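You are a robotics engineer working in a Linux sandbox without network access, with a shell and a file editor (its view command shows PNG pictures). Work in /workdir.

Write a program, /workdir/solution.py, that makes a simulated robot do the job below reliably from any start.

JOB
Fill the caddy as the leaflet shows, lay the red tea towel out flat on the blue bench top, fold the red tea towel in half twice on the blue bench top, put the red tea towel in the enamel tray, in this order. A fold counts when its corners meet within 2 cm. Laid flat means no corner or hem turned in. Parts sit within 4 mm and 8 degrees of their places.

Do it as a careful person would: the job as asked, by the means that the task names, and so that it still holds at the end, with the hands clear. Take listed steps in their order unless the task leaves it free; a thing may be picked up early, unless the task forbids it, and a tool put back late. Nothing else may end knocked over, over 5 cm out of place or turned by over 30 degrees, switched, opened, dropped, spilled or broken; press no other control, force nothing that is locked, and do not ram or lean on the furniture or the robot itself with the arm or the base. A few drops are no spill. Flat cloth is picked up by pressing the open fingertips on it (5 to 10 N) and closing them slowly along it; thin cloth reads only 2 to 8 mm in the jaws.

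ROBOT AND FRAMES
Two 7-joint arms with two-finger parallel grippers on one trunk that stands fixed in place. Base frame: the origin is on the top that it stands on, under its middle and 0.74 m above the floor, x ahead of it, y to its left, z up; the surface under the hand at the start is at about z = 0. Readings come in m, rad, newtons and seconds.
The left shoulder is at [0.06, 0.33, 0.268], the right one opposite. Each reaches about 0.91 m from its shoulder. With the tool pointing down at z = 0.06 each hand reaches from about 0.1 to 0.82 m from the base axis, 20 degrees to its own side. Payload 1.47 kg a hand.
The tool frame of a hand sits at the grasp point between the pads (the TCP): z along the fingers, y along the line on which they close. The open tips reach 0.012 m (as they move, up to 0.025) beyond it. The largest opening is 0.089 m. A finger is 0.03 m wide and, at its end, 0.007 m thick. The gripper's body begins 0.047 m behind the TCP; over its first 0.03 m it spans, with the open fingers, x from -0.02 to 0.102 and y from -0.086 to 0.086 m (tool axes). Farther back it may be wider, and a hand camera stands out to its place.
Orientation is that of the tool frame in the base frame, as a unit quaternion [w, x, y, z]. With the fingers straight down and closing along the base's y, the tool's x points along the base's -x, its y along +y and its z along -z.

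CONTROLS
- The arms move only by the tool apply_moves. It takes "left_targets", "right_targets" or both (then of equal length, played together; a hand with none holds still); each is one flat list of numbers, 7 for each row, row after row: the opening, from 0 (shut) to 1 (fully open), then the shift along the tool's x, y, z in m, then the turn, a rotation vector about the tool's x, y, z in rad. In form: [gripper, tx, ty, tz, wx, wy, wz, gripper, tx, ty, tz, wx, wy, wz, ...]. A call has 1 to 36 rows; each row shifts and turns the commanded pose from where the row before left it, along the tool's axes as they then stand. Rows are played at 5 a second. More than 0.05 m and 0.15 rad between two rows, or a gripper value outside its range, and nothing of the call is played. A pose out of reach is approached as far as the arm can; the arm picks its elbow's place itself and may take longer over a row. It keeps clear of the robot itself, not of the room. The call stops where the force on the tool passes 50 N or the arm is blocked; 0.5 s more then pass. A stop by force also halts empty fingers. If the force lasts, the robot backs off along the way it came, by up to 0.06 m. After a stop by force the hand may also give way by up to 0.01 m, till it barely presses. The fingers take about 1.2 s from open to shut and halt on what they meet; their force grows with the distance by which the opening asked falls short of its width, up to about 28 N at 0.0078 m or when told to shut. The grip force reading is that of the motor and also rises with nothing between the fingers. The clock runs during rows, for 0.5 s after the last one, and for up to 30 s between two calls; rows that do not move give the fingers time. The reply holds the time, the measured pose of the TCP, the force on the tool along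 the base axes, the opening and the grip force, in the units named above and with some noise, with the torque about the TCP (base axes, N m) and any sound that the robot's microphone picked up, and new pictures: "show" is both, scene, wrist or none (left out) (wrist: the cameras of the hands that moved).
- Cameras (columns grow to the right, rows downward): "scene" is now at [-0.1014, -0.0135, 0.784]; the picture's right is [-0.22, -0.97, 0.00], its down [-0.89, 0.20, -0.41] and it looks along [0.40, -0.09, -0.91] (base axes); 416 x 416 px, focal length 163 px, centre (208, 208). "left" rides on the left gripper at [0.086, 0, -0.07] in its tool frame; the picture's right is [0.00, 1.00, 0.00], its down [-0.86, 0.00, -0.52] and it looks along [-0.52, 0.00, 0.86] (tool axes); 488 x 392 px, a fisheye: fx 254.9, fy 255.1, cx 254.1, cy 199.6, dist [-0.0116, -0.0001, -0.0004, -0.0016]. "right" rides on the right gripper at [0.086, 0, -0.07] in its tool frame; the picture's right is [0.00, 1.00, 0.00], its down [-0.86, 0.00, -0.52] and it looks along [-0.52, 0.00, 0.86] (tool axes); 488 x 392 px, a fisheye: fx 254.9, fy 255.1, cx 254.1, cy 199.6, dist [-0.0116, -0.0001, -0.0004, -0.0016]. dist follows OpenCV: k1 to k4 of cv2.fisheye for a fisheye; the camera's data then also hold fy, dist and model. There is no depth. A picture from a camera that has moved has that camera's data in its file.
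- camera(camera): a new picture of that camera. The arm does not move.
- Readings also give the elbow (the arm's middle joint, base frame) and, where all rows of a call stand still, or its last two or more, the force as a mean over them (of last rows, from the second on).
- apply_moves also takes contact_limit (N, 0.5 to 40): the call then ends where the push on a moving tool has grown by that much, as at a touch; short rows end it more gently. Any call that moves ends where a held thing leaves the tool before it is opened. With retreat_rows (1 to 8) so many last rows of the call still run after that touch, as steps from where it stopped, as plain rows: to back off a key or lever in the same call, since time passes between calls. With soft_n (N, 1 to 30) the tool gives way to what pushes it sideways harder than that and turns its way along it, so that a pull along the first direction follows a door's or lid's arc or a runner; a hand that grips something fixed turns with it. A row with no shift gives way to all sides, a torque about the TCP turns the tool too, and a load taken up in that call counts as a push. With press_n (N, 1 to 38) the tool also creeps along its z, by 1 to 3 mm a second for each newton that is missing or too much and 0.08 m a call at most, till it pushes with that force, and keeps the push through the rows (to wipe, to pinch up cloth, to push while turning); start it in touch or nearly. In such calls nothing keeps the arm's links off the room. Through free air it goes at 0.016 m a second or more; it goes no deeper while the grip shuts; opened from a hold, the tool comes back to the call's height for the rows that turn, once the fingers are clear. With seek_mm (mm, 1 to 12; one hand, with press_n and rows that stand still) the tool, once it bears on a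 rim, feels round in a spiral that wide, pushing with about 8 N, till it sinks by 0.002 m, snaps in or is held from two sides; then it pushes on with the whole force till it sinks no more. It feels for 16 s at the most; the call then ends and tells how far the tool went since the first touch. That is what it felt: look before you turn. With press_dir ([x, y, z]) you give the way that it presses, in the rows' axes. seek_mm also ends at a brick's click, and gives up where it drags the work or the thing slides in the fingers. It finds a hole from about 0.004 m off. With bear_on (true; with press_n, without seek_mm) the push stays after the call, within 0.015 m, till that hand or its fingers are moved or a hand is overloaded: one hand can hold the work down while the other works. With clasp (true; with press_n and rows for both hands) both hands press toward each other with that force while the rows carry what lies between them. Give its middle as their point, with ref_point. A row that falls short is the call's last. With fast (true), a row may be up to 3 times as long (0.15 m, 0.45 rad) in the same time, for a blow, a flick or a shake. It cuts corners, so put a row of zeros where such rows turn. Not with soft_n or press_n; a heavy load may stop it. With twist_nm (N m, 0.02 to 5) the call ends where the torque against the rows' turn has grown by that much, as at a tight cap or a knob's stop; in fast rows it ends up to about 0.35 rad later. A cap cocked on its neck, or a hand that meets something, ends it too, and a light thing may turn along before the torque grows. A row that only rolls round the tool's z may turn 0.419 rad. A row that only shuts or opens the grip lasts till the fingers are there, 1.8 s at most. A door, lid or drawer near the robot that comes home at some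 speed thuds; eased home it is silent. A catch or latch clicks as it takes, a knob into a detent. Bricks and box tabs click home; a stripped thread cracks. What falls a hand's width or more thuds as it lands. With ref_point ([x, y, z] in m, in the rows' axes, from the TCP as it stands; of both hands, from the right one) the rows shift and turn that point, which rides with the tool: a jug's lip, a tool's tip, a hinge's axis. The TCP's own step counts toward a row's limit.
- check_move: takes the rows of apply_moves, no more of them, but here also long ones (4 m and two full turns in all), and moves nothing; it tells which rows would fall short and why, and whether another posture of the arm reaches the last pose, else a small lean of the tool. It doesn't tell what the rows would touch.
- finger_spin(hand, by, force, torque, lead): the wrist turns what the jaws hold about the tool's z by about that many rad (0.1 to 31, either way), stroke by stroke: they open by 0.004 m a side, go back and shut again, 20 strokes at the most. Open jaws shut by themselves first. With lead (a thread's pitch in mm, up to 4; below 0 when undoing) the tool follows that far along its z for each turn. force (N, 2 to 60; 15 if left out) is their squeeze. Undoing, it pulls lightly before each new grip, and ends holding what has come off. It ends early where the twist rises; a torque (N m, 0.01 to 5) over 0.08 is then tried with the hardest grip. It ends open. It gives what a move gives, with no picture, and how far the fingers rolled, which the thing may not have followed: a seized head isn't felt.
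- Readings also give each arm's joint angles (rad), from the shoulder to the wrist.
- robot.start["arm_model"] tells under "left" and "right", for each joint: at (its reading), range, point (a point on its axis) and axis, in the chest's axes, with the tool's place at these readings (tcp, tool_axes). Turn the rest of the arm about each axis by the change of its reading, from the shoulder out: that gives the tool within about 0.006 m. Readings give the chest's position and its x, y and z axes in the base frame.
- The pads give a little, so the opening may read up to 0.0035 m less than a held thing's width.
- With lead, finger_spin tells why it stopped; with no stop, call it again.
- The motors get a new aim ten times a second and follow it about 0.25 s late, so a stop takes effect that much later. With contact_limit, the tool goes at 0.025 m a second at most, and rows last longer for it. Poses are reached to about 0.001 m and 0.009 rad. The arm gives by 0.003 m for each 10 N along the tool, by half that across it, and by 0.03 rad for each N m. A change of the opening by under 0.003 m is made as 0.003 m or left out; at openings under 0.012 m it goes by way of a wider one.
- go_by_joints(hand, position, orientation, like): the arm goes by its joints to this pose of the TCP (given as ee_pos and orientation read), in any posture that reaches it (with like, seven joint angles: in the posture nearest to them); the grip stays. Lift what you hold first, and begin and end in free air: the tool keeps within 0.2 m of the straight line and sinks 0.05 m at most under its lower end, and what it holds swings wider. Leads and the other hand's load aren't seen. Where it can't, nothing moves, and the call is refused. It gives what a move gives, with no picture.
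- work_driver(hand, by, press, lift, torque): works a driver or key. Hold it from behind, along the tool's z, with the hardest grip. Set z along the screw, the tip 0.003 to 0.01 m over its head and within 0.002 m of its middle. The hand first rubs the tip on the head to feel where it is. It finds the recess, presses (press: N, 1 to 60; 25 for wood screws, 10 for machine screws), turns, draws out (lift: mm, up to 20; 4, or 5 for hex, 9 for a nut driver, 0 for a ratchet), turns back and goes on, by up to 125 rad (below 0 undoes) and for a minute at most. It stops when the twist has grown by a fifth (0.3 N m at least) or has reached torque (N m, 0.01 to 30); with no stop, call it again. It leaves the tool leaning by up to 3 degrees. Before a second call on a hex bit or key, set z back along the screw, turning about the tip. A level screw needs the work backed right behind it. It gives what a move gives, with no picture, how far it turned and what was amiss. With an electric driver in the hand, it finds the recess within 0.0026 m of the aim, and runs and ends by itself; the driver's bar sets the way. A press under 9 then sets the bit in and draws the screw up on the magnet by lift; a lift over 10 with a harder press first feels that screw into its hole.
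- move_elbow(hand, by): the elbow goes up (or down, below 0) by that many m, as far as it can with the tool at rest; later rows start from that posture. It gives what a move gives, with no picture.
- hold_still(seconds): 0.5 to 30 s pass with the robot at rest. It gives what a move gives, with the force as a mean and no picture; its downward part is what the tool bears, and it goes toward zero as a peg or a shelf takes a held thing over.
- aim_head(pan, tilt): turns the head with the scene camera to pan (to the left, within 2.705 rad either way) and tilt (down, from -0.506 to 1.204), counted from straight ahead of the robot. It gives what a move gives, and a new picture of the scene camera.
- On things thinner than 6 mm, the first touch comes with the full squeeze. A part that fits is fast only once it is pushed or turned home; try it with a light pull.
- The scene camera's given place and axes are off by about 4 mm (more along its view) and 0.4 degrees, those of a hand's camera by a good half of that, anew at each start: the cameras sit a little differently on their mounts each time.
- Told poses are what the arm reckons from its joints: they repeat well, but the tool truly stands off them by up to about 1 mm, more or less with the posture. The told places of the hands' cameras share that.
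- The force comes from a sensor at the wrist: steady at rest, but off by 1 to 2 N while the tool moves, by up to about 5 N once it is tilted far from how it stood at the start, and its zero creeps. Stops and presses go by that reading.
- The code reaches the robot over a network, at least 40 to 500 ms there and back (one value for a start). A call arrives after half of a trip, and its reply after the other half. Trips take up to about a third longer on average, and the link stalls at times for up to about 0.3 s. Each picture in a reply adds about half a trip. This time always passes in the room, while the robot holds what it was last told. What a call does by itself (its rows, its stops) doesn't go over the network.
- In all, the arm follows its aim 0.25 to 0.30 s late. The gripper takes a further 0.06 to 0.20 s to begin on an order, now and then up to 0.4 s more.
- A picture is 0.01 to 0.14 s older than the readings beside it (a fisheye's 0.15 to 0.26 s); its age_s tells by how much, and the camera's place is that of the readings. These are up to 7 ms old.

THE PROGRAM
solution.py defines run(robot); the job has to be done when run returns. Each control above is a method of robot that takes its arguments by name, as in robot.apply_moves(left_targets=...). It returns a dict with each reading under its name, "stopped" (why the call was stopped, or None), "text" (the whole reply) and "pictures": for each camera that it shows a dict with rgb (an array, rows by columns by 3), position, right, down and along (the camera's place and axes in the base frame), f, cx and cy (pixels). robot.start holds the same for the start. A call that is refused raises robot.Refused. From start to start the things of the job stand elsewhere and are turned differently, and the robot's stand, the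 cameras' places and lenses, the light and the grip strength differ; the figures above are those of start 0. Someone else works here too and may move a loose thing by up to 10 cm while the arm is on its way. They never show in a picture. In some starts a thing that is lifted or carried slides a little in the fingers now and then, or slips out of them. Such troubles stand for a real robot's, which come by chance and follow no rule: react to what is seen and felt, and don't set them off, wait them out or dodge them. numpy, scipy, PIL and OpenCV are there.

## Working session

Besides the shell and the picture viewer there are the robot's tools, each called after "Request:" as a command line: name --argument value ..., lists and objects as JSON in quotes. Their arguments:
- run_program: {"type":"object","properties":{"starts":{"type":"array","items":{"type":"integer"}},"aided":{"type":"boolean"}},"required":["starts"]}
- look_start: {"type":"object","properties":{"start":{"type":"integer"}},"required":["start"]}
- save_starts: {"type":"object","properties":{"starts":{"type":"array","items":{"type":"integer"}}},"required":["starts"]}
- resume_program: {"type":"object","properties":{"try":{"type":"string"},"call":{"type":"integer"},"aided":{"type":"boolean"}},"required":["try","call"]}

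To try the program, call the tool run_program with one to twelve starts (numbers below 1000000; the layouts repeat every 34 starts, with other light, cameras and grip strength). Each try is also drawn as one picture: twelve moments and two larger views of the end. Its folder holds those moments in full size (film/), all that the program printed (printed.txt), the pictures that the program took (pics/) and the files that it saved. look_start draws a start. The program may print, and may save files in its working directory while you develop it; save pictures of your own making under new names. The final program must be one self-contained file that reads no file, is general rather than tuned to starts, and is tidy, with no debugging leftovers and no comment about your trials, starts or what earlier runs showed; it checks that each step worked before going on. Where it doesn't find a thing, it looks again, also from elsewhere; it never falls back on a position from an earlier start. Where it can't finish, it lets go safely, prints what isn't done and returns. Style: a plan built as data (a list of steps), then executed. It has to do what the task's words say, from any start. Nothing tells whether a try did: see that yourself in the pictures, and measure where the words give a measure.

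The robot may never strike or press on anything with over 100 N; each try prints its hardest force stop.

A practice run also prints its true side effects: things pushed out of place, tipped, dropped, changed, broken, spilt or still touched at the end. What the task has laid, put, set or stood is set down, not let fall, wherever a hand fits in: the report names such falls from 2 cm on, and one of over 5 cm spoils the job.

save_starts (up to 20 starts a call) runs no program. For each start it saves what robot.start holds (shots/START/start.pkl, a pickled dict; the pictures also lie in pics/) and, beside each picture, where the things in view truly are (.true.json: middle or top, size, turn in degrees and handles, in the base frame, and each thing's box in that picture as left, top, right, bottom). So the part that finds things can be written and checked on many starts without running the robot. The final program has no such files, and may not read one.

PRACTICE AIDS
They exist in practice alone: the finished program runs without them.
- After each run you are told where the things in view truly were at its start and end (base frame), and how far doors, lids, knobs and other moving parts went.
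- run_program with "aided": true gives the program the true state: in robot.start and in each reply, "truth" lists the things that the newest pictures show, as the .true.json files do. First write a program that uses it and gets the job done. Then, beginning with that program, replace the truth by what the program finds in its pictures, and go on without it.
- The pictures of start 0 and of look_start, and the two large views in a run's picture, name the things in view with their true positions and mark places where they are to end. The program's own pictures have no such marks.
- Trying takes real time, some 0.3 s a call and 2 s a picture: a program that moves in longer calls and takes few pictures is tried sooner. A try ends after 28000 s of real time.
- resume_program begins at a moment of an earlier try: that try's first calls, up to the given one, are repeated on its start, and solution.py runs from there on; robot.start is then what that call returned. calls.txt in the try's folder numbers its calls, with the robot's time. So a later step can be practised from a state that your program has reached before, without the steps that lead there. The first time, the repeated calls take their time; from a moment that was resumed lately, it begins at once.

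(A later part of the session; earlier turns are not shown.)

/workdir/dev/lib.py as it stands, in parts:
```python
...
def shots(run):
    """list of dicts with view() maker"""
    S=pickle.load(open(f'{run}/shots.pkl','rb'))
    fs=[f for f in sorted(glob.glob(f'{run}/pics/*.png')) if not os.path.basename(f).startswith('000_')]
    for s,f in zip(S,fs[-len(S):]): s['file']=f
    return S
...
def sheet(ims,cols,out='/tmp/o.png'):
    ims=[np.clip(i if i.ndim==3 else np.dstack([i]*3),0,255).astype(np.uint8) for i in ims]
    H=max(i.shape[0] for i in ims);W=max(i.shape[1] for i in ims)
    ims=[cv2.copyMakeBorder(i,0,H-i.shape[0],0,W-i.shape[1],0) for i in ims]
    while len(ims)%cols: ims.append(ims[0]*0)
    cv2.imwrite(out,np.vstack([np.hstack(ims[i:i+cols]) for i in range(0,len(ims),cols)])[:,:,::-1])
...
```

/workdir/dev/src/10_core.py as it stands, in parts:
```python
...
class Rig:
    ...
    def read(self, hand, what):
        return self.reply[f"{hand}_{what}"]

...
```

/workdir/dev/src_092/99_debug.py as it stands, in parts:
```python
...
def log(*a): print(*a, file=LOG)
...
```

```bash
cd /workdir; grep -v "^  >> *$" runs/104_start333/log.txt | cut -c1-220 | grep -n "" | sed -n 1,400p | grep -E "STEP|FOUND|TROUBLE|OVER|DEPTH|SEATED|STILL|pose|>>|pic" | tail -120
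```

```text
14:FOUND herb pot [ 0.2473 -0.7001  0.    ] [0. 0. 1.] 0.82 err [ 0.3 -0.1  0. ] tilt 0
15:FOUND pepper pot [ 0.3562 -0.5849  0.    ] [0. 0. 1.] 0.68 err [0.2 0.1 0. ] tilt 0
16:FOUND salt pot [ 0.3932 -0.6837  0.    ] [0. 0. 1.] 0.75 err [ 1.2 -0.7  0. ] tilt 0
17:pose [ 0.2646 -0.5735  0.087 ] yaw -90 lean -0 room 0.038
20:  #11 pic 3 right
21:STILL 0.52 0.62 err [ 0.6 -0.5  0. ] tilt 0
27:  #16 pic 4 right
28:OVER [0.8 0.8]
30:  >> stopped in row 6 (right hand): the force on the tool changed by as much as was asked; the commanded pose now lies on the row's line, as far along as the tool got
32:DEPTH 0.0087 4
36:  #22 pic 5 right
37:SEATED 0.81 err [-1.   0.4  0. ] tilt 0
38:STEP put the mustard bottle in the caddy call 22
39:pose [ 0.372  -0.5239  0.087 ] yaw -90 lean -0 room 0.032
42:  #25 pic 6 right
43:STILL 0.56 0.70 err [ 1.  -0.9  0. ] tilt 0
49:  #30 pic 7 right
50:OVER [-0.1 -0.3]
52:  >> stopped in row 6 (right hand): the force on the tool changed by as much as was asked; the commanded pose now lies on the row's line, as far along as the tool got
54:DEPTH 0.0082 4
58:  #36 pic 8 right
59:SEATED 0.84 err [ 0.4 -0.7  0. ] tilt 0
60:STEP put the tomato sauce bottle in the caddy call 36
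61:pose [ 0.316  -0.7739  0.087 ] yaw -90 lean -0 room 0.050
64:  #39 pic 9 right
65:STILL 0.60 0.72 err [ 1.  -0.9  0. ] tilt 0
71:  #44 pic 10 right
72:OVER [ 1.4 -0.4]
74:  >> stopped in row 6 (right hand): the force on the tool changed by as much as was asked; the commanded pose now lies on the row's line, as far along as the tool got
76:DEPTH 0.0086 4
80:  #50 pic 11 right
81:SEATED 0.86 err [0.3 0.3 0. ] tilt 0
82:STEP put the herb pot in the caddy call 50
83:pose [ 0.2473 -0.7001  0.06  ] yaw 0 lean -0 room 0.049
86:  #53 pic 12 right
87:STILL 0.65 0.65 err [ 0.3 -0.1  0. ] tilt 0
93:  #58 pic 13 right
94:OVER [-1.2  0.2]
96:  >> stopped in row 6 (right hand): the force on the tool changed by as much as was asked; the commanded pose now lies on the row's line, as far along as the tool got
98:DEPTH 0.0106 4
102:  #64 pic 14 right
103:SEATED 0.99 err [0.2 0.3 0. ] tilt 0
104:STEP put the pepper pot in the caddy call 64
105:pose [ 0.3562 -0.5849  0.06  ] yaw 45 lean -0 room 0.025
108:  #67 pic 15 right
109:STILL 0.63 0.64 err [0.2 0.1 0. ] tilt 0
115:  #72 pic 16 right
116:OVER [-0.1  0.1]
118:  >> stopped in row 6 (right hand): the force on the tool changed by as much as was asked; the commanded pose now lies on the row's line, as far along as the tool got
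120:DEPTH 0.0081 4
124:  #78 pic 17 right
125:SEATED 0.87 err [-0.5 -0.4  0. ] tilt 0
126:STEP put the salt pot in the caddy call 78
127:pose [ 0.3932 -0.6837  0.06  ] yaw -150 lean -0 room 0.017
130:  #81 pic 18 right
131:STILL 0.61 0.62 err [ 1.2 -0.7  0. ] tilt 0
137:  #86 pic 19 right
138:OVER [ 0.2 -0.5]
140:  >> stopped in row 4 (right hand): the force on the tool changed by as much as was asked; the commanded pose now lies on the row's line, as far along as the tool got
142:DEPTH 0.0276 4
143:  >> the right tool went since the first touch: [0.0001, 0.003, -0.001]
146:  >> stopped in row 2 (right hand): the force on the tool changed by as much as was asked; the commanded pose now lies on the row's line, as far along as the tool got
148:DEPTH 0.0264 9
149:  >> the right tool went since the first touch: [-0.0023, 0.0064, -0.0005]
152:  >> stopped in row 1 (right hand): the force on the tool changed by as much as was asked; the commanded pose now lies on the row's line, as far along as the tool got
154:DEPTH 0.0261 None
158:  >> stopped in row 2 (right hand): the force on the tool changed by as much as was asked; the commanded pose now lies on the row's line, as far along as the tool got
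163:TROUBLE the salt pot does not go into its hole
168:  #106 pic 20 right
170:  #108 pic 21 right
172:  #110 pic 22 right
175:  #113 pic 23 right
177:  #115 pic 24 right
179:  #117 pic 25 right
180:TROUBLE the salt pot is not in sight
185:  #122 pic 26 right
187:  #124 pic 27 right
189:  #126 pic 28 right
192:  #129 pic 29 right
194:  #131 pic 30 right
196:  #133 pic 31 right
197:TROUBLE the salt pot is not in sight
202:  #138 pic 32 right
204:  #140 pic 33 right
206:  #142 pic 34 right
209:  #145 pic 35 right
211:  #147 pic 36 right
213:  #149 pic 37 right
214:TROUBLE the salt pot is not in sight
219:  #154 pic 38 right
221:  #156 pic 39 right
223:  #158 pic 40 right
224:FOUND salt pot [ 0.169  -0.6053  0.016 ] [-0.1769 -0.9842  0.    ] 0.54 err [-264.2   83.3  -34. ] tilt 90
227:  #161 pic 41 right
229:  #163 pic 42 right
231:  #165 pic 43 right
232:TROUBLE there is no room for the hand at the salt pot
237:  #170 pic 44 right
239:  #172 pic 45 right
241:  #174 pic 46 right
244:  #177 pic 47 right
246:  #179 pic 48 right
248:  #181 pic 49 right
249:FOUND salt pot [ 0.1511 -0.6043  0.016 ] [ 0.1633 -0.9866  0.    ] 0.52 err [-270.2   84.2  -34. ] tilt 90
250:TROUBLE there is no room for the hand at the salt pot
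255:  #186 pic 50 right
257:  #188 pic 51 right
259:  #190 pic 52 right
262:  #193 pic 53 right
264:  #195 pic 54 right
266:  #197 pic 55 right
267:FOUND salt pot [ 0.1522 -0.6049  0.016 ] [ 0.1229 -0.9924  0.    ] 0.50 err [-270.5   83.4  -34. ] tilt 90
268:TROUBLE there is no room for the hand at the salt pot
273:  #202 pic 56 right
275:  #204 pic 57 right
277:  #206 pic 58 right
280:  #209 pic 59 right
282:  #211 pic 60 right
284:  #213 pic 61 right
285:TROUBLE the salt pot is not in sight
```

```bash
cd /workdir; grep -E "STEP|TOWEL|SEEN|FLAP|SQUARE|BERTH|EDGE|RETRY|ASIDE" runs/104_start1031/log.txt | cut -c1-220 | sed -n 8,120p; cat dev/tagpics.py dev/seq.py
```

```text
STEP lay the towel out flat call 95
EDGE 0.6000
BERTH [ 0.414 -0.256] room 0.012
TOWEL lay the towel out flat  [[436, -199, 2], [180, -36, 4], [352, -265, 2], [543, -443, 4]] open 0.72 top 0.025 gaps 01 303 32 261 | 03 266 12 286 02 106 13 545
  SEEN True [ 0.3628 -0.2394] 7.0 [0.3121 0.4466] [[487, -113], [181, -37], [224, -337], [543, -439]]
FLAPS [0.1164 0.0123 0.1271 0.0075] [0.116  0.0782 0.1482 0.0494] dent 0.0907
TOWEL lay the towel out flat  [[484, -226, 2], [254, -35, 2], [395, -283, 2], [569, -479, 5]] open 0.71 top 0.026 gaps 01 298 32 262 | 03 266 12 285 02 105 13 544
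  SEEN True [ 0.4109 -0.256 ] 0.0 [0.3162 0.446 ] [[542, -145], [256, -34], [254, -331], [567, -477]]
FLAPS [0.1172 0.0112 0.1267 0.0081] [0.1172 0.0042 0.1501 0.0045] dent 0.0892
FLAP depth 0.127 [ 0.3812 -0.2965] [-0.5518 -0.834 ]
FLAP depth 0.117 [ 0.4834 -0.2157] [0.3986 0.9171]
TOWEL lay the towel out flat  [[598, -3, 1], [318, -60, 7], [285, -436, 1], [597, -396, 1]] open 0.79 top 0.038 gaps 01 285 32 314 | 03 393 12 377 02 534 13 436
  SEEN True [ 0.4492 -0.2123] -4.0 [0.3139 0.4674] [[593, 4], [314, -17], [289, -434], [595, -392]]
FLAPS [0.0155 0.0111 0.0135 0.0272] [0.0424 0.0568 0.0558 0.0927] dent 0.0573
SQUARE (0, 3)
TOWEL lay the towel out flat  [[576, -25, 11], [314, -70, 7], [262, -445, 1], [576, -449, 1]] open 0.81 top 0.035 gaps 01 265 32 314 | 03 424 12 378 02 524 13 460
  SEEN True [ 0.4411 -0.2353] -7.0 [0.3116 0.4617] [[576, -21], [311, -31], [265, -442], [574, -445]]
FLAPS [0.0098 0.0109 0.0133 0.0334] [0.0122 0.052  0.0395 0.0363] dent 0.0646
TOWEL lay the towel out flat  [[552, -13, 20], [273, -117, 6], [261, -460, 1], [573, -455, 1]] open 0.85 top 0.025 gaps 01 298 32 312 | 03 442 12 343 02 533 13 451
  SEEN True [ 0.4102 -0.255 ] 2.0 [0.3079 0.4341] [[548, -34], [260, -82], [265, -459], [571, -450]]
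FLAPS [0.014  0.0136 0.0154 0.0158] [0.0212 0.051  0.0228 0.0311] dent 0.0332
SQUARE (1, 2)
TOWEL lay the towel out flat  [[555, -10, 15], [271, -80, 4], [255, -464, 1], [568, -454, 1]] open 0.9 top 0.029 gaps 01 292 32 313 | 03 444 12 384 02 544 13 477
  SEEN True [ 0.4084 -0.2415] 0.5 [0.3117 0.4592] [[555, -10], [263, -45], [259, -463], [567, -449]]
FLAPS [0.0078 0.0115 0.0167 0.0156] [0.0252 0.0146 0.018  0.0321] dent 0.0482
SQUARE (1, 3)
TOWEL lay the towel out flat  [[572, -107, 9], [267, -68, 7], [255, -454, 1], [563, -481, 1]] open 0.9 top 0.019 gaps 01 307 32 309 | 03 374 12 386 02 470 13 508
  SEEN True [ 0.4166 -0.2594] -1.0 [0.3165 0.4398] [[579, -75], [271, -37], [257, -452], [560, -476]]
FLAPS [0.0106 0.0142 0.0187 0.0114] [0.0451 0.0134 0.0291 0.0103] dent 0.0291
SQUARE (0, 3)
TOWEL lay the towel out flat  [[570, -63, 5], [265, -72, 5], [267, -456, 1], [580, -453, 1]] open 0.9 top 0.015 gaps 01 305 32 313 | 03 390 12 384 02 496 13 494
  SEEN True [ 0.4175 -0.2534] 1.5 [0.3129 0.4356] [[565, -36], [266, -41], [270, -454], [578, -449]]
FLAPS [0.0098 0.012  0.0182 0.0145] [0.0064 0.0122 0.0292 0.0332] dent 0.0225
SQUARE (1, 3)
TOWEL lay the towel out flat  [[569, -102, 5], [260, -69, 8], [257, -453, 1], [565, -478, 1]] open 0.89 top 0.015 gaps 01 310 32 309 | 03 376 12 384 02 469 13 510
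  SEEN True [ 0.4145 -0.258 ] 0.0 [0.315 0.44 ] [[572, -68], [264, -39], [260, -451], [561, -474]]
FLAPS [0.0087 0.0148 0.0189 0.0108] [0.0371 0.0094 0.03   0.0106] dent 0.0310
SQUARE (0, 3)
TOWEL lay the towel out flat  [[569, -76, 6], [262, -76, 7], [265, -456, 1], [578, -468, 1]] open 0.9 top 0.014 gaps 01 307 32 313 | 03 392 12 380 02 486 13 503
  SEEN True [ 0.4178 -0.2595] 1.0 [0.311  0.4358] [[566, -48], [264, -46], [269, -455], [576, -463]]
FLAPS [0.0089 0.0139 0.0181 0.012 ] [0.0173 0.0158 0.0279 0.0193] dent 0.0220
SQUARE (1, 2)
TOWEL lay the towel out flat  [[566, -85, 4], [257, -74, 7], [257, -467, 1], [572, -470, 1]] open 0.91 top 0.013 gaps 01 309 32 315 | 03 385 12 393 02 491 13 506
  SEEN True [ 0.4107 -0.262 ] 0.5 [0.3162 0.4363] [[565, -52], [261, -48], [261, -467], [571, -464]]
FLAPS [0.0082 0.0154 0.0165 0.0118] [0.0214 0.0171 0.0141 0.0171] dent 0.0225
SQUARE (0, 2)
TOWEL lay the towel out flat  [[570, -64, 7], [263, -103, 5], [262, -472, 1], [574, -454, 1]] open 0.89 top 0.017 gaps 01 309 32 312 | 03 390 12 369 02 511 13 468
  SEEN True [ 0.4153 -0.2552] 1.0 [0.3162 0.4366] [[567, -36], [254, -67], [266, -471], [573, -450]]
FLAPS [0.009  0.0128 0.0151 0.0153] [0.0054 0.0363 0.0122 0.0313] dent 0.0254
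SQUARE (1, 2)
RETRY the towel does not lie flat
STEP lay the towel out flat call 263
EDGE 0.6000
BERTH [ 0.414 -0.256] room 0.012
TOWEL lay the towel out flat  [[570, -71, 6], [264, -78, 7], [256, -469, 1], [571, -458, 1]] open 0.91 top 0.013 gaps 01 306 32 315 | 03 387 12 391 02 506 13 488
  SEEN True [ 0.4118 -0.2567] 0.5 [0.3197 0.4331] [[567, -40], [264, -46], [260, -467], [569, -453]]
FLAPS [0.0089 0.0116 0.0166 0.014 ] [0.0092 0.0158 0.014  0.028 ] dent 0.0212
SQUARE (1, 3)
TOWEL lay the towel out flat  [[569, -101, 4], [261, -68, 7], [256, -455, 1], [565, -479, 1]] open 0.89 top 0.015 gaps 01 309 32 309 | 03 378 12 387 02 472 13 511
  SEEN True [ 0.4145 -0.2589] -0.5 [0.3138 0.4394] [[573, -67], [266, -38], [260, -453], [562, -474]]
FLAPS [0.0091 0.0144 0.0189 0.0109] [0.0362 0.0099 0.028  0.0099] dent 0.0271
SQUARE (0, 3)
TOWEL lay the towel out flat  [[570, -78, 5], [264, -74, 7], [263, -456, 1], [576, -469, 1]] open 0.9 top 0.013 gaps 01 306 32 313 | 03 391 12 382 02 486 13 503
  SEEN True [ 0.4175 -0.2595] 0.5 [0.3121 0.4354] [[567, -48], [266, -44], [268, -456], [575, -464]]
FLAPS [0.0088 0.0132 0.0185 0.0114] [0.0171 0.0148 0.0266 0.018 ] dent 0.0215
SQUARE (0, 2)
TOWEL lay the towel out flat  [[572, -64, 7], [267, -100, 5], [262, -471, 1], [573, -453, 1]] open 0.88 top 0.017 gaps 01 307 32 311 | 03 389 12 371 02 511 13 467
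  SEEN True [ 0.4159 -0.2538] 0.5 [0.3135 0.4383] [[567, -35], [255, -65], [265, -469], [572, -449]]
FLAPS [0.0096 0.0127 0.0144 0.0149] [0.0045 0.0342 0.0134 0.0321] dent 0.0297
SQUARE (1, 2)
TOWEL lay the towel out flat  [[571, -72, 6], [266, -80, 6], [257, -471, 1], [571, -456, 1]] open 0.9 top 0.013 gaps 01 305 32 314 | 03 384 12 391 02 507 13 484
  SEEN True [ 0.4132 -0.2577] 0.5 [0.3189 0.433 ] [[567, -41], [265, -50], [261, -470], [570, -451]]
FLAPS [0.0095 0.0115 0.0166 0.016 ] [0.0102 0.0199 0.0112 0.03  ] dent 0.0228
SQUARE (1, 3)
TOWEL lay the towel out flat  [[566, -102, 3], [258, -65, 8], [255, -452, 1], [562, -476, 1]] open 0.89 top 0.015 gaps 01 310 32 307 | 03 374 12 387 02 468 13 511
  SEEN True [ 0.4127 -0.2559] -0.5 [0.3147 0.4393] [[572, -69], [264, -36], [257, -448], [560, -472]]
FLAPS [0.0099 0.0146 0.0192 0.01  ] [0.0381 0.0071 0.0331 0.0127] dent 0.0300
SQUARE (0, 3)
TOWEL lay the towel out flat  [[568, -76, 7], [262, -74, 7], [263, -455, 1], [577, -467, 1]] open 0.9 top 0.013 gaps 01 306 32 314 | 03 391 12 381 02 486 13 503
  SEEN True [ 0.417  -0.2581] 1.0 [0.3111 0.4368] [[565, -46], [265, -44], [267, -453], [576, -462]]
FLAPS [0.0087 0.0142 0.0185 0.0116] [0.0155 0.0143 0.0291 0.0202] dent 0.0230
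SQUARE (1, 2)
TOWEL lay the towel out flat  [[565, -85, 3], [257, -72, 6], [256, -464, 1], [570, -468, 1]] open 0.91 top 0.013 gaps 01 308 32 314 | 03 383 12 392 02 489 13 504
  SEEN True [ 0.4095 -0.259 ] 0.0 [0.317 0.436] [[568, -53], [261, -43], [258, -462], [567, -464]]
FLAPS [0.0086 0.014  0.0173 0.0118] [0.022  0.0122 0.019  0.0171] dent 0.0210
SQUARE (0, 2)
TOWEL lay the towel out flat  [[567, -63, 5], [262, -105, 5], [263, -473, 1], [574, -451, 1]] open 0.88 top 0.017 gaps 01 307 32 311 | 03 388 12 368 02 510 13 465
  SEEN True [ 0.4137 -0.2544] 1.5 [0.3148 0.436 ] [[561, -33], [252, -70], [267, -471], [572, -446]]
FLAPS [0.0094 0.0132 0.0158 0.0155] [0.0082 0.0396 0.0128 0.0351] dent 0.0265
SQUARE (1, 2)
TOWEL lay the towel out flat  [[567, -71, 4], [262, -80, 5], [255, -470, 1], [570, -456, 1]] open 0.91 top 0.013 gaps 01 305 32 315 | 03 385 12 390 02 506 13 486
  SEEN True [ 0.4102 -0.2575] 1.0 [0.3204 0.4321] [[563, -40], [259, -47], [260, -470], [568, -451]]
FLAPS [0.0095 0.0109 0.0174 0.0138] [0.0108 0.016  0.011  0.03  ] dent 0.0227
SQUARE (1, 3)
TOWEL lay the towel out flat  [[570, -103, 3], [263, -69, 7], [255, -456, 1], [564, -481, 1]] open 0.89 top 0.015 gaps 01 308 32 310 | 03 378 12 387 02 473 13 510
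  SEEN True [ 0.4142 -0.2601] -1.0 [0.3135 0.4391] [[575, -71], [266, -39], [258, -453], [561, -476]]
FLAPS [0.0094 0.0131 0.0193 0.011 ] [0.0404 0.0106 0.028  0.0094] dent 0.0271
SQUARE (0, 3)
TOWEL lay the towel out flat  [[569, -77, 7], [264, -74, 7], [263, -457, 1], [577, -468, 1]] open 0.9 top 0.014 gaps 01 305 32 314 | 03 391 12 383 02 487 13 503
  SEEN True [ 0.416 -0.259] 1.0 [0.3131 0.437 ] [[567, -48], [265, -45], [267, -456], [576, -462]]
FLAPS [0.0089 0.0131 0.0187 0.0116] [0.0171 0.0152 0.0262 0.0202] dent 0.0232
SQUARE (0, 2)
RETRY the towel does not lie flat
STEP lay the towel out flat call 414
EDGE 0.6000
BERTH [ 0.414 -0.256] room 0.012
TOWEL lay the towel out flat  [[570, -62, 9], [266, -101, 5], [262, -471, 1], [574, -452, 1]] open 0.87 top 0.017 gaps 01 306 32 312 | 03 390 12 370 02 512 13 466
  SEEN True [ 0.4154 -0.2532] 0.5 [0.3127 0.4379] [[566, -34], [255, -66], [267, -470], [573, -447]]
FLAPS [0.0093 0.0119 0.0158 0.016 ] [0.0042 0.0352 0.0136 0.0342] dent 0.0301
SQUARE (1, 2)
TOWEL lay the towel out flat  [[570, -72, 8], [265, -78, 8], [255, -470, 1], [570, -457, 1]] open 0.9 top 0.013 gaps 01 305 32 315 | 03 385 12 392 02 507 13 486
  SEEN True [ 0.4122 -0.2577] 0.5 [0.3192 0.4328] [[567, -42], [264, -49], [260, -469], [569, -451]]
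FLAPS [0.0095 0.0122 0.0173 0.0144] [0.0112 0.0187 0.012  0.03  ] dent 0.0223
# one picture per start: the last (or nth) one whose tag ends so
exec(open('/workdir/dev/lib.py').read())
ims=[]
for d in sorted(sum([glob.glob('/workdir/runs/%s_start*'%r) for r in sys.argv[1].split(',')],[])):
    S=[s for s in shots(d) if s['tag'].endswith(sys.argv[2])]
    if not S: continue
    im=cv2.imread(S[int(sys.argv[3]) if len(sys.argv)>3 else -1]['file'])[20:280,84:424,::-1].copy()
    cv2.putText(im,d.split('/')[-1].replace('_start',':'),(4,16),0,0.55,(0,255,0),2); ims.append(im)
sheet(ims,4)
# all pictures of one or more runs, in a sheet:  seq.py RUN[,RUN..] [first] [scale]
exec(open('/workdir/dev/lib.py').read())
ims=[]; sc=float(sys.argv[3]) if len(sys.argv)>3 else 0.75
for r in sys.argv[1].split(','):
  for d in sorted(glob.glob('/workdir/runs/%s*'%r)):
    for s in shots(d)[int(sys.argv[2]) if len(sys.argv)>2 else 0:]:
        im=cv2.resize(cv2.imread(s['file'])[0:330,44:464,::-1],None,fx=sc,fy=sc,interpolation=cv2.INTER_AREA)
        cv2.putText(im,d.split('/')[-1].replace('_start',':'),(4,16),0,0.5,(0,255,0),2); ims.append(im)
sheet(ims,int(1300/420/sc))
```

```bash
cd /workdir; cat dev/lib.py; python3 - <<'E'
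exec(open('/workdir/dev/lib.py').read())
S=shots('/workdir/runs/104_start1031')
idx=[i for i,s in enumerate(S) if s['tag'].endswith('flat')]
ims=[]
for i in idx[3:12]:
    im=cv2.imread(S[i]['file'])[20:300,64:444,::-1].copy(); cv2.putText(im,str(i),(4,16),0,0.55,(0,255,0),2); ims.append(im)
sheet(ims,3)
E
cp /tmp/o.png /tmp/o1.png
python3 - <<'E'
exec(open('/workdir/dev/lib.py').read())
S=shots('/workdir/runs/104_start333')
ims=[]
for i in (18,19,20,21,22,23):
    im=cv2.imread(S[i]['file'])[:,:,::-1].copy(); cv2.putText(im,str(i),(4,16),0,0.55,(0,255,0),2); ims.append(im)
sheet(ims,3)
E
sed -n 126,168p runs/104_start333/log.txt | cut -c1-200
```

```text
import glob,pickle,os,sys
_src=''.join(open(f).read() for f in sorted(glob.glob('/workdir/dev/src/[1-8]*.py')))
exec(compile(_src,'solution_src','exec'))
np.set_printoptions(precision=4, suppress=True, linewidth=200)
def start_of(l): return pickle.load(open(f'/workdir/shots/{l}/start.pkl','rb'))
TR=pickle.load(open('/workdir/dev/truth.pkl','rb'))
import json
def shots(run):
    """list of dicts with view() maker"""
    S=pickle.load(open(f'{run}/shots.pkl','rb'))
    fs=[f for f in sorted(glob.glob(f'{run}/pics/*.png')) if not os.path.basename(f).startswith('000_')]
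    for s,f in zip(S,fs[-len(S):]): s['file']=f
    return S
def view_of(s,mount=np.zeros(6)):
    j=json.load(open(s['file'].replace('.png','.json'))); j['rgb']=cv2.imread(s['file'])[:,:,::-1].copy()
    h=s['cam']; st=s['state']; w,x,y,z=st[h+'_orientation']
    return View(j,mount,Pose(np.array(st[h+'_ee_pos']),Rotation.from_quat([x,y,z,w]).as_matrix(),st[h+'_gripper_width']))
def sheet(ims,cols,out='/tmp/o.png'):
    ims=[np.clip(i if i.ndim==3 else np.dstack([i]*3),0,255).astype(np.uint8) for i in ims]
    H=max(i.shape[0] for i in ims);W=max(i.shape[1] for i in ims)
    ims=[cv2.copyMakeBorder(i,0,H-i.shape[0],0,W-i.shape[1],0) for i in ims]
    while len(ims)%cols: ims.append(ims[0]*0)
    cv2.imwrite(out,np.vstack([np.hstack(ims[i:i+cols]) for i in range(0,len(ims),cols)])[:,:,::-1])
def log(*a): pass
def error(*a): pass
TAG=['']
def note(*a): pass
STEP put the salt pot in the caddy call 78
pose [ 0.3932 -0.6837  0.06  ] yaw -150 lean -0 room 0.017
  #79 go_by r [0.3934, -0.6841, 0.2101] F [-0.5, -0.3, -0.4] w 0.0441 0.0 t 133.2 elb [ 0.11 -0.38  0.56]
  #80 apply r [0.3923, -0.6834, 0.1397] F [-0.4, 0.0, 0.0] w 0.0519 0.0 t 134.4 elb [ 0.13 -0.4   0.55]
  #81 pic 18 right
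STILL 0.61 0.62 err [ 1.2 -0.7  0. ] tilt 0
    err [ 1.6 -1.   0. ] tilt 0
  #82 apply r [0.3942, -0.6835, 0.0608] F [0.1, 0.2, -0.4] w 0.0519 0.0 t 138.9 elb [ 0.17 -0.42  0.53]
  #83 apply r [0.3941, -0.6834, 0.0606] F [-0.2, -0.2, -0.3] w 0.0319 24.4 t 140.4 elb [ 0.17 -0.42  0.53]
  #84 apply r [0.3942, -0.6831, 0.2083] F [-0.3, 0.0, -0.9] w 0.0319 23.4 t 142.2 elb [ 0.11 -0.38  0.56]
  #85 apply r [0.5315, -0.7005, 0.2091] F [-0.8, 0.1, -1.0] w 0.0319 24.0 t 146.9 elb [ 0.19 -0.45  0.51]
  #86 pic 19 right
OVER [ 0.2 -0.5]
  #87 apply r [0.5303, -0.7006, 0.1113] F [-0.5, 0.3, -0.7] w 0.0319 24.1 t 148.8 elb [ 0.21 -0.46  0.49]
  >> stopped in row 4 (right hand): the force on the tool changed by as much as was asked; the commanded pose now lies on the row's line, as far along as the tool got
  #88 apply r [0.5311, -0.7003, 0.0876] F [-1.1, -0.2, 0.6] w 0.0319 23.6 t 150.9 elb [ 0.21 -0.47  0.48]
DEPTH 0.0276 4
  >> the right tool went since the first touch: [0.0001, 0.003, -0.001]
  #89 apply r [0.5316, -0.6979, 0.0866] F [-2.0, -6.5, 6.7] w 0.0319 23.5 t 168.1 elb [ 0.22 -0.46  0.48]
  #90 apply r [0.532, -0.696, 0.0863] F [-1.3, -5.1, 5.1] w 0.0316 23.7 t 169.0 elb [ 0.22 -0.46  0.49]
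  >> stopped in row 2 (right hand): the force on the tool changed by as much as was asked; the commanded pose now lies on the row's line, as far along as the tool got
  #91 apply r [0.532, -0.6961, 0.0864] F [-0.9, -0.1, 0.4] w 0.0316 24.4 t 170.1 elb [ 0.22 -0.46  0.49]
DEPTH 0.0264 9
  >> the right tool went since the first touch: [-0.0023, 0.0064, -0.0005]
  #92 apply r [0.5297, -0.6899, 0.0861] F [-2.3, -5.8, 8.6] w 0.0316 23.7 t 187.4 elb [ 0.21 -0.46  0.49]
  #93 apply r [0.5295, -0.69, 0.0861] F [-1.0, -6.2, 5.9] w 0.0316 24.1 t 188.2 elb [ 0.21 -0.46  0.49]
  >> stopped in row 1 (right hand): the force on the tool changed by as much as was asked; the commanded pose now lies on the row's line, as far along as the tool got
  #94 apply r [0.5297, -0.6902, 0.0861] F [-0.3, -0.5, 0.4] w 0.0316 23.6 t 189.3 elb [ 0.21 -0.46  0.49]
DEPTH 0.0261 None
  #95 apply r [0.5291, -0.6894, 0.2075] F [-0.4, 0.1, -1.3] w 0.0316 24.3 t 191.0 elb [ 0.19 -0.43  0.52]
  #96 apply r [0.394, -0.6836, 0.2091] F [2.5, -1.1, -0.5] w 0.0316 23.5 t 195.7 elb [ 0.11 -0.38  0.56]
  #97 apply r [0.3937, -0.6839, 0.2089] F [2.4, -0.7, 0.5] w 0.0316 24.4 t 196.5 elb [ 0.11 -0.38  0.56]
  >> stopped in row 2 (right hand): the force on the tool changed by as much as was asked; the commanded pose now lies on the row's line, as far along as the tool got
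  #98 apply r [0.3938, -0.6843, 0.2006] F [1.8, -1.4, 0.2] w 0.0316 23.9 t 198.0 elb [ 0.12 -0.38  0.56]
  #99 apply r [0.3929, -0.6844, 0.2004] F [-0.5, -0.2, -0.4] w 0.0441 0.0 t 199.2 elb [ 0.12 -0.38  0.56]
  #100 apply r [0.3929, -0.6835, 0.245] F [-0.6, -0.1, -1.0] w 0.0441 0.1 t 200.3 elb [ 0.11 -0.38  0.56]
  #101 apply r [0.3926, -0.6842, 0.2456] F [-0.6, -0.2, -0.4] w 0.0441 0.0 t 201.3 elb [ 0.11 -0.38  0.56]
TROUBLE the salt pot does not go into its hole
  #102 apply r [0.3934, -0.6847, 0.2455] F [-0.3, 0.0, -0.5] w 0.0641 0.2 t 202.6 elb [ 0.11 -0.38  0.56]
  #103 apply r [0.3933, -0.6847, 0.2455] F [-0.5, -0.4, -0.2] w 0.0641 0.1 t 203.7 elb [ 0.11 -0.38  0.56]
  #104 apply r [0.3926, -0.6839, 0.2987] F [-0.8, 0.0, -0.5] w 0.0641 0.0 t 204.8 elb [ 0.1  -0.37  0.56]
  #105 go_by r [0.3296, -0.7201, 0.3303] F [0.0, 0.2, 0.2] w 0.0641 0.0 t 206.9 elb [ 0.08 -0.37  0.56]
  #106 pic 20 right
```

View /tmp/o1.png

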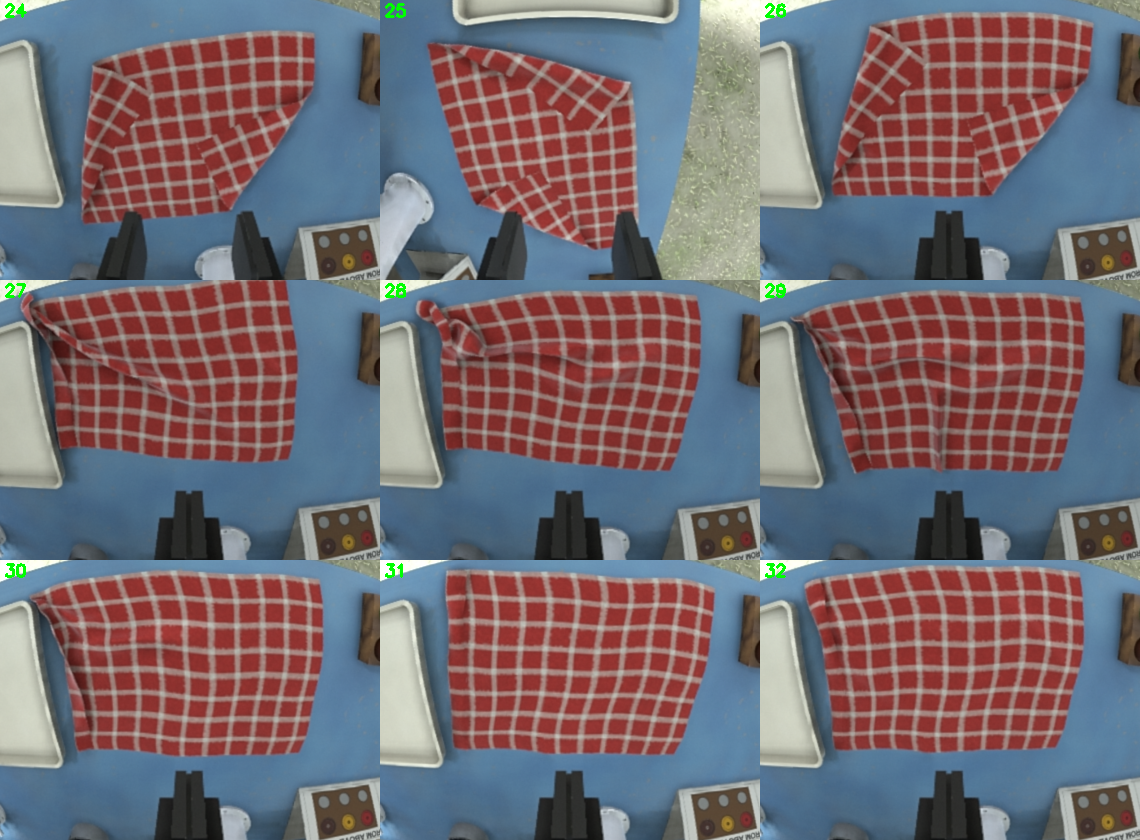

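View /tmp/o.png

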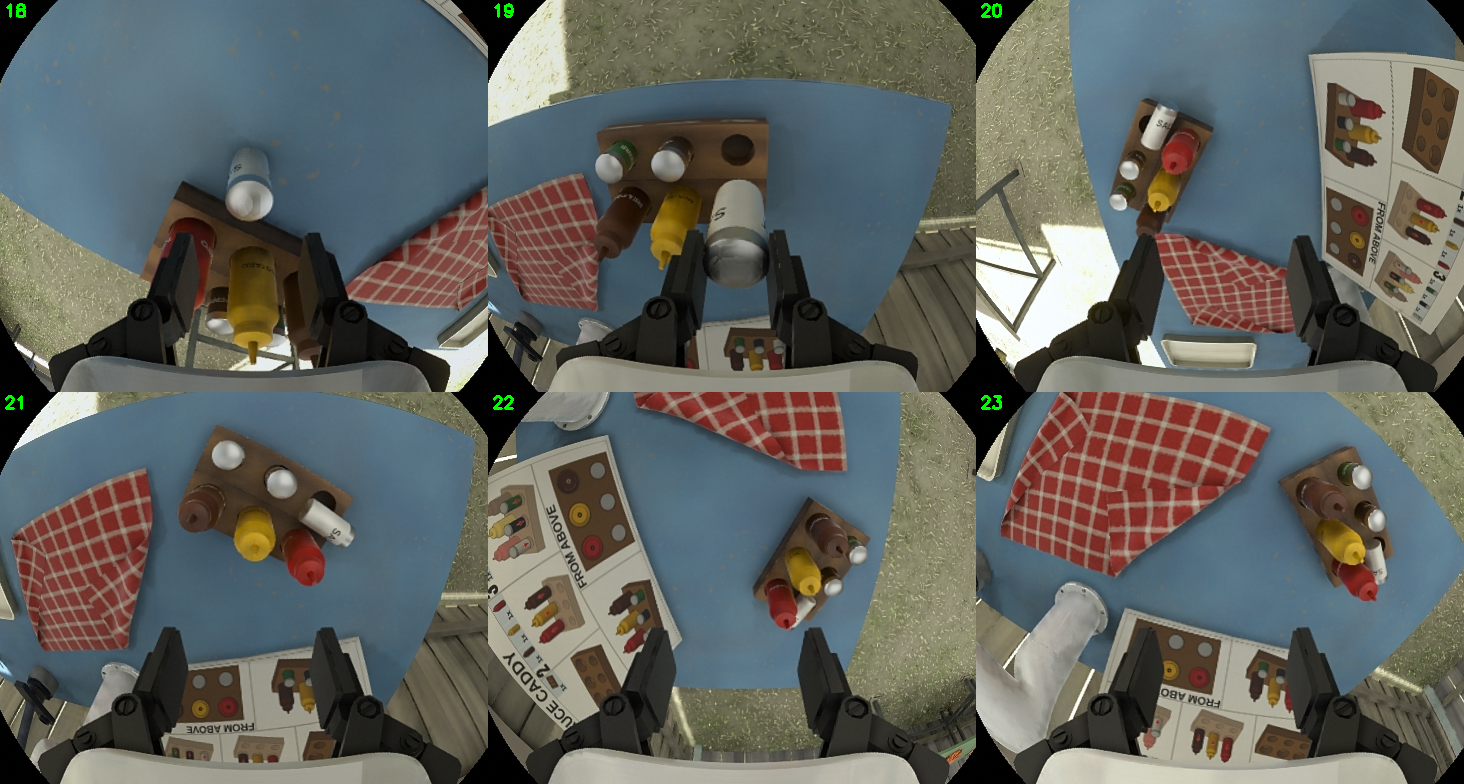

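```bash
cd /workdir; python3 - <<'E'
import glob,re,numpy as np
V=[]
for f in sorted(glob.glob('runs/*/log.txt')):
    L=open(f).read().split('\n'); part=''
    for i,l in enumerate(L):
        if l.startswith('STEP put the') or l.startswith('TAG'): part=l
        if l.startswith('DEPTH'):
            t=l.split(); V.append((float(t[1]),t[2] if len(t)>2 else '',f.split('/')[1],part[13:30]))
d=np.array([v[0] for v in V]); print(len(d), np.histogram(d,[0,0.007,0.01,0.012,0.014,0.016,0.018,0.02,0.024,0.03,0.036,0.06])[0])
for v in V:
    if v[0]>0.0135: print(v)
E
python3 - <<'E'
import glob,re,numpy as np
# box sizes at the end of lay_flat
S=[]
for f in sorted(glob.glob('/workdir/runs/*/log.txt')):
    if int(f.split('/')[-2][:3])<80: continue
    L=open(f).read().split('\n'); last=None; n=0; dent=None
    for l in L:
        if l.startswith('  SEEN'): last=l
        if l.startswith('FLAPS'): n+=1; dent=l.split()[-1]
        if l.startswith('STEP fold') and last and n:
            m=re.findall(r'\[([^\[\]]*)\]',last); S.append((*map(float,m[1].split()),n,float(dent))); break
S=np.array(S); print(len(S)); print(np.percentile(S,[0,5,25,50,75,95,100],axis=0))
E
```

```text
984 [ 13 799  36  22   1   0   0   0   7  99   6]
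(0.0308, '4', '060_start10', '')
(0.031, '4', '060_start14', '')
(0.0315, '4', '060_start17', '')
(0.032, '4', '060_start50', '')
(0.0309, '4', '060_start53', '')
(0.029, '4', '060_start54', '')
(0.0309, '4', '060_start54', '')
(0.0328, '4', '060_start54', '')
(0.0336, '4', '060_start6', '')
(0.0311, '4', '062_start13', '')
(0.0316, '4', '063_start1', '')
(0.0333, '4', '063_start6', '')
(0.0325, '4', '063_start7', '')
(0.0332, '4', '064_start2', '')
(0.0341, '4', '064_start29', '')
(0.0321, '4', '064_start29', '')
(0.0341, '4', '064_start6', '')
(0.032, '4', '064_start7', '')
(0.0318, '4', '065_start2', '')
(0.0321, '4', '065_start2', '')
(0.0326, '4', '065_start6', '')
(0.0336, '4', '065_start6', '')
(0.0317, '4', '065_start7', '')
(0.0364, '4', '065_start7', '')
(0.0315, '4', '070_start2', 'herb pot in the c')
(0.0323, '4', '070_start2', 'salt pot in the c')
(0.0304, '4', '070_start6', 'relish bottle in ')
(0.0326, '4', '070_start7', 'mustard bottle in')
(0.0323, '4', '070_start7', 'pepper pot in the')
(0.0333, '4', '071_start11', 'pepper pot in the')
(0.0319, '4', '071_start2', 'herb pot in the c')
(0.0319, '4', '071_start2', 'pepper pot in the')
(0.0307, '4', '071_start20', 'pepper pot in the')
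(0.031, '4', '071_start4', 'herb pot in the c')
(0.031, '4', '071_start6', 'tomato sauce bott')
(0.0315, '4', '071_start7', 'herb pot in the c')
(0.0336, '4', '074_start2', 'salt pot in the c')
(0.0311, '4', '074_start24', 'relish bottle in ')
(0.0318, '4', '074_start26', 'herb pot in the c')
(0.031, '4', '074_start28', 'herb pot in the c')
(0.0335, '4', '074_start31', 'herb pot in the c')
(0.0317, '4', '078_start16', 'relish bottle in ')
(0.032, '4', '078_start16', 'pepper pot in the')
(0.0308, '4', '078_start2', 'relish bottle in ')
(0.0319, '4', '078_start2', 'herb pot in the c')
(0.032, '4', '078_start2', 'pepper pot in the')
(0.0308, '4', '078_start32', 'pepper pot in the')
(0.0327, '4', '078_start32', 'salt pot in the c')
(0.0139, '4', '078_start4', 'relish bottle in ')
(0.0326, '4', '078_start4', 'herb pot in the c')
(0.0315, '4', '078_start42', 'pepper pot in the')
(0.0326, '4', '078_start43', 'salt pot in the c')
(0.0331, '4', '079_start49', 'salt pot in the c')
(0.0308, '4', '079_start51', 'relish bottle in ')
(0.0343, '4', '079_start51', 'pepper pot in the')
(0.0362, '4', '079_start51', 'salt pot in the c')
(0.0331, '4', '079_start53', 'herb pot in the c')
(0.0315, '4', '088_start40', 'salt pot in the c')
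(0.0308, '4', '088_start41', 'relish bottle in ')
(0.0306, '4', '088_start41', 'mustard bottle in')
(0.0322, '4', '088_start45', 'herb pot in the c')
(0.0361, '4', '088_start45', 'salt pot in the c')
(0.0313, '4', '088_start49', 'salt pot in the c')
(0.0318, '4', '088_start60', 'mustard bottle in')
(0.0309, '4', '088_start64', 'relish bottle in ')
(0.0356, '4', '088_start64', 'mustard bottle in')
(0.0337, '4', '088_start64', 'herb pot in the c')
(0.0304, '4', '088_start65', 'relish bottle in ')
(0.0289, '4', '088_start67', 'relish bottle in ')
(0.0323, '4', '088_start67', 'herb pot in the c')
(0.029, '4', '089_start206', 'relish bottle in ')
(0.0328, '4', '089_start206', 'herb pot in the c')
(0.0366, '4', '089_start206', 'salt pot in the c')
(0.0157, '4', '089_start207', 'relish bottle in ')
(0.0312, '4', '089_start211', 'herb pot in the c')
(0.0344, '4', '089_start221', 'salt pot in the c')
(0.035, '4', '089_start232', 'herb pot in the c')
(0.0324, '4', '089_start232', 'salt pot in the c')
(0.0331, '4', '089_start243', 'tomato sauce bott')
(0.0322, '4', '089_start243', 'pepper pot in the')
(0.0312, '4', '089_start49', 'relish bottle in ')
(0.0315, '4', '089_start49', 'herb pot in the c')
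(0.0315, '4', '089_start57', 'relish bottle in ')
(0.0325, '4', '089_start64', 'salt pot in the c')
(0.0314, '4', '089_start67', 'relish bottle in ')
(0.0322, '4', '089_start67', 'pepper pot in the')
(0.0344, '4', '090_start206', 'pepper pot in the')
(0.0368, '4', '090_start206', 'salt pot in the c')
(0.0308, '4', '090_start232', 'mustard bottle in')
(0.0331, '4', '090_start232', 'herb pot in the c')
(0.0295, '4', '090_start306', 'relish bottle in ')
(0.0309, '4', '090_start306', 'pepper pot in the')
(0.0332, '4', '090_start306', 'salt pot in the c')
(0.0324, '4', '090_start322', 'mustard bottle in')
(0.0316, '4', '090_start324', 'pepper pot in the')
(0.0311, '4', '090_start324', 'salt pot in the c')
(0.0318, '4', '090_start67', 'mustard bottle in')
(0.0344, '4', '090_start67', 'herb pot in the c')
(0.031, '4', '090_start67', 'pepper pot in the')
(0.0333, '4', '090_start67', 'salt pot in the c')
(0.0323, '4', '092_start307', 'salt pot in the c')
(0.0136, '4', '092_start310', 'relish bottle in ')
(0.0312, '4', '092_start314', 'pepper pot in the')
(0.0315, '4', '092_start320', 'pepper pot in the')
(0.0316, '4', '092_start322', 'mustard bottle in')
(0.0303, '4', '092_start322', 'tomato sauce bott')
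(0.0374, '4', '092_start324', 'pepper pot in the')
(0.033, '4', '092_start333', 'salt pot in the c')
(0.0139, '4', '104_start1026', 'tomato sauce bott')
(0.0326, '4', '104_start1031', 'pepper pot in the')
(0.0318, '4', '104_start1035', 'pepper pot in the')
(0.0321, '4', '104_start313', 'herb pot in the c')
(0.0315, '4', '104_start313', 'salt pot in the c')
(0.0276, '4', '104_start333', 'salt pot in the c')
(0.0264, '9', '104_start333', 'salt pot in the c')
(0.0261, 'None', '104_start333', 'salt pot in the c')
58
[[0.314    0.464    4.       0.0147  ]
 [0.316855 0.464785 4.       0.015785]
 [0.3175   0.4661   4.       0.017725]
 [0.31835  0.468    4.       0.0186  ]
 [0.319675 0.4694   5.       0.0195  ]
 [0.32181  0.472515 6.       0.022   ]
 [0.325    0.4747   7.       0.0232  ]]
```

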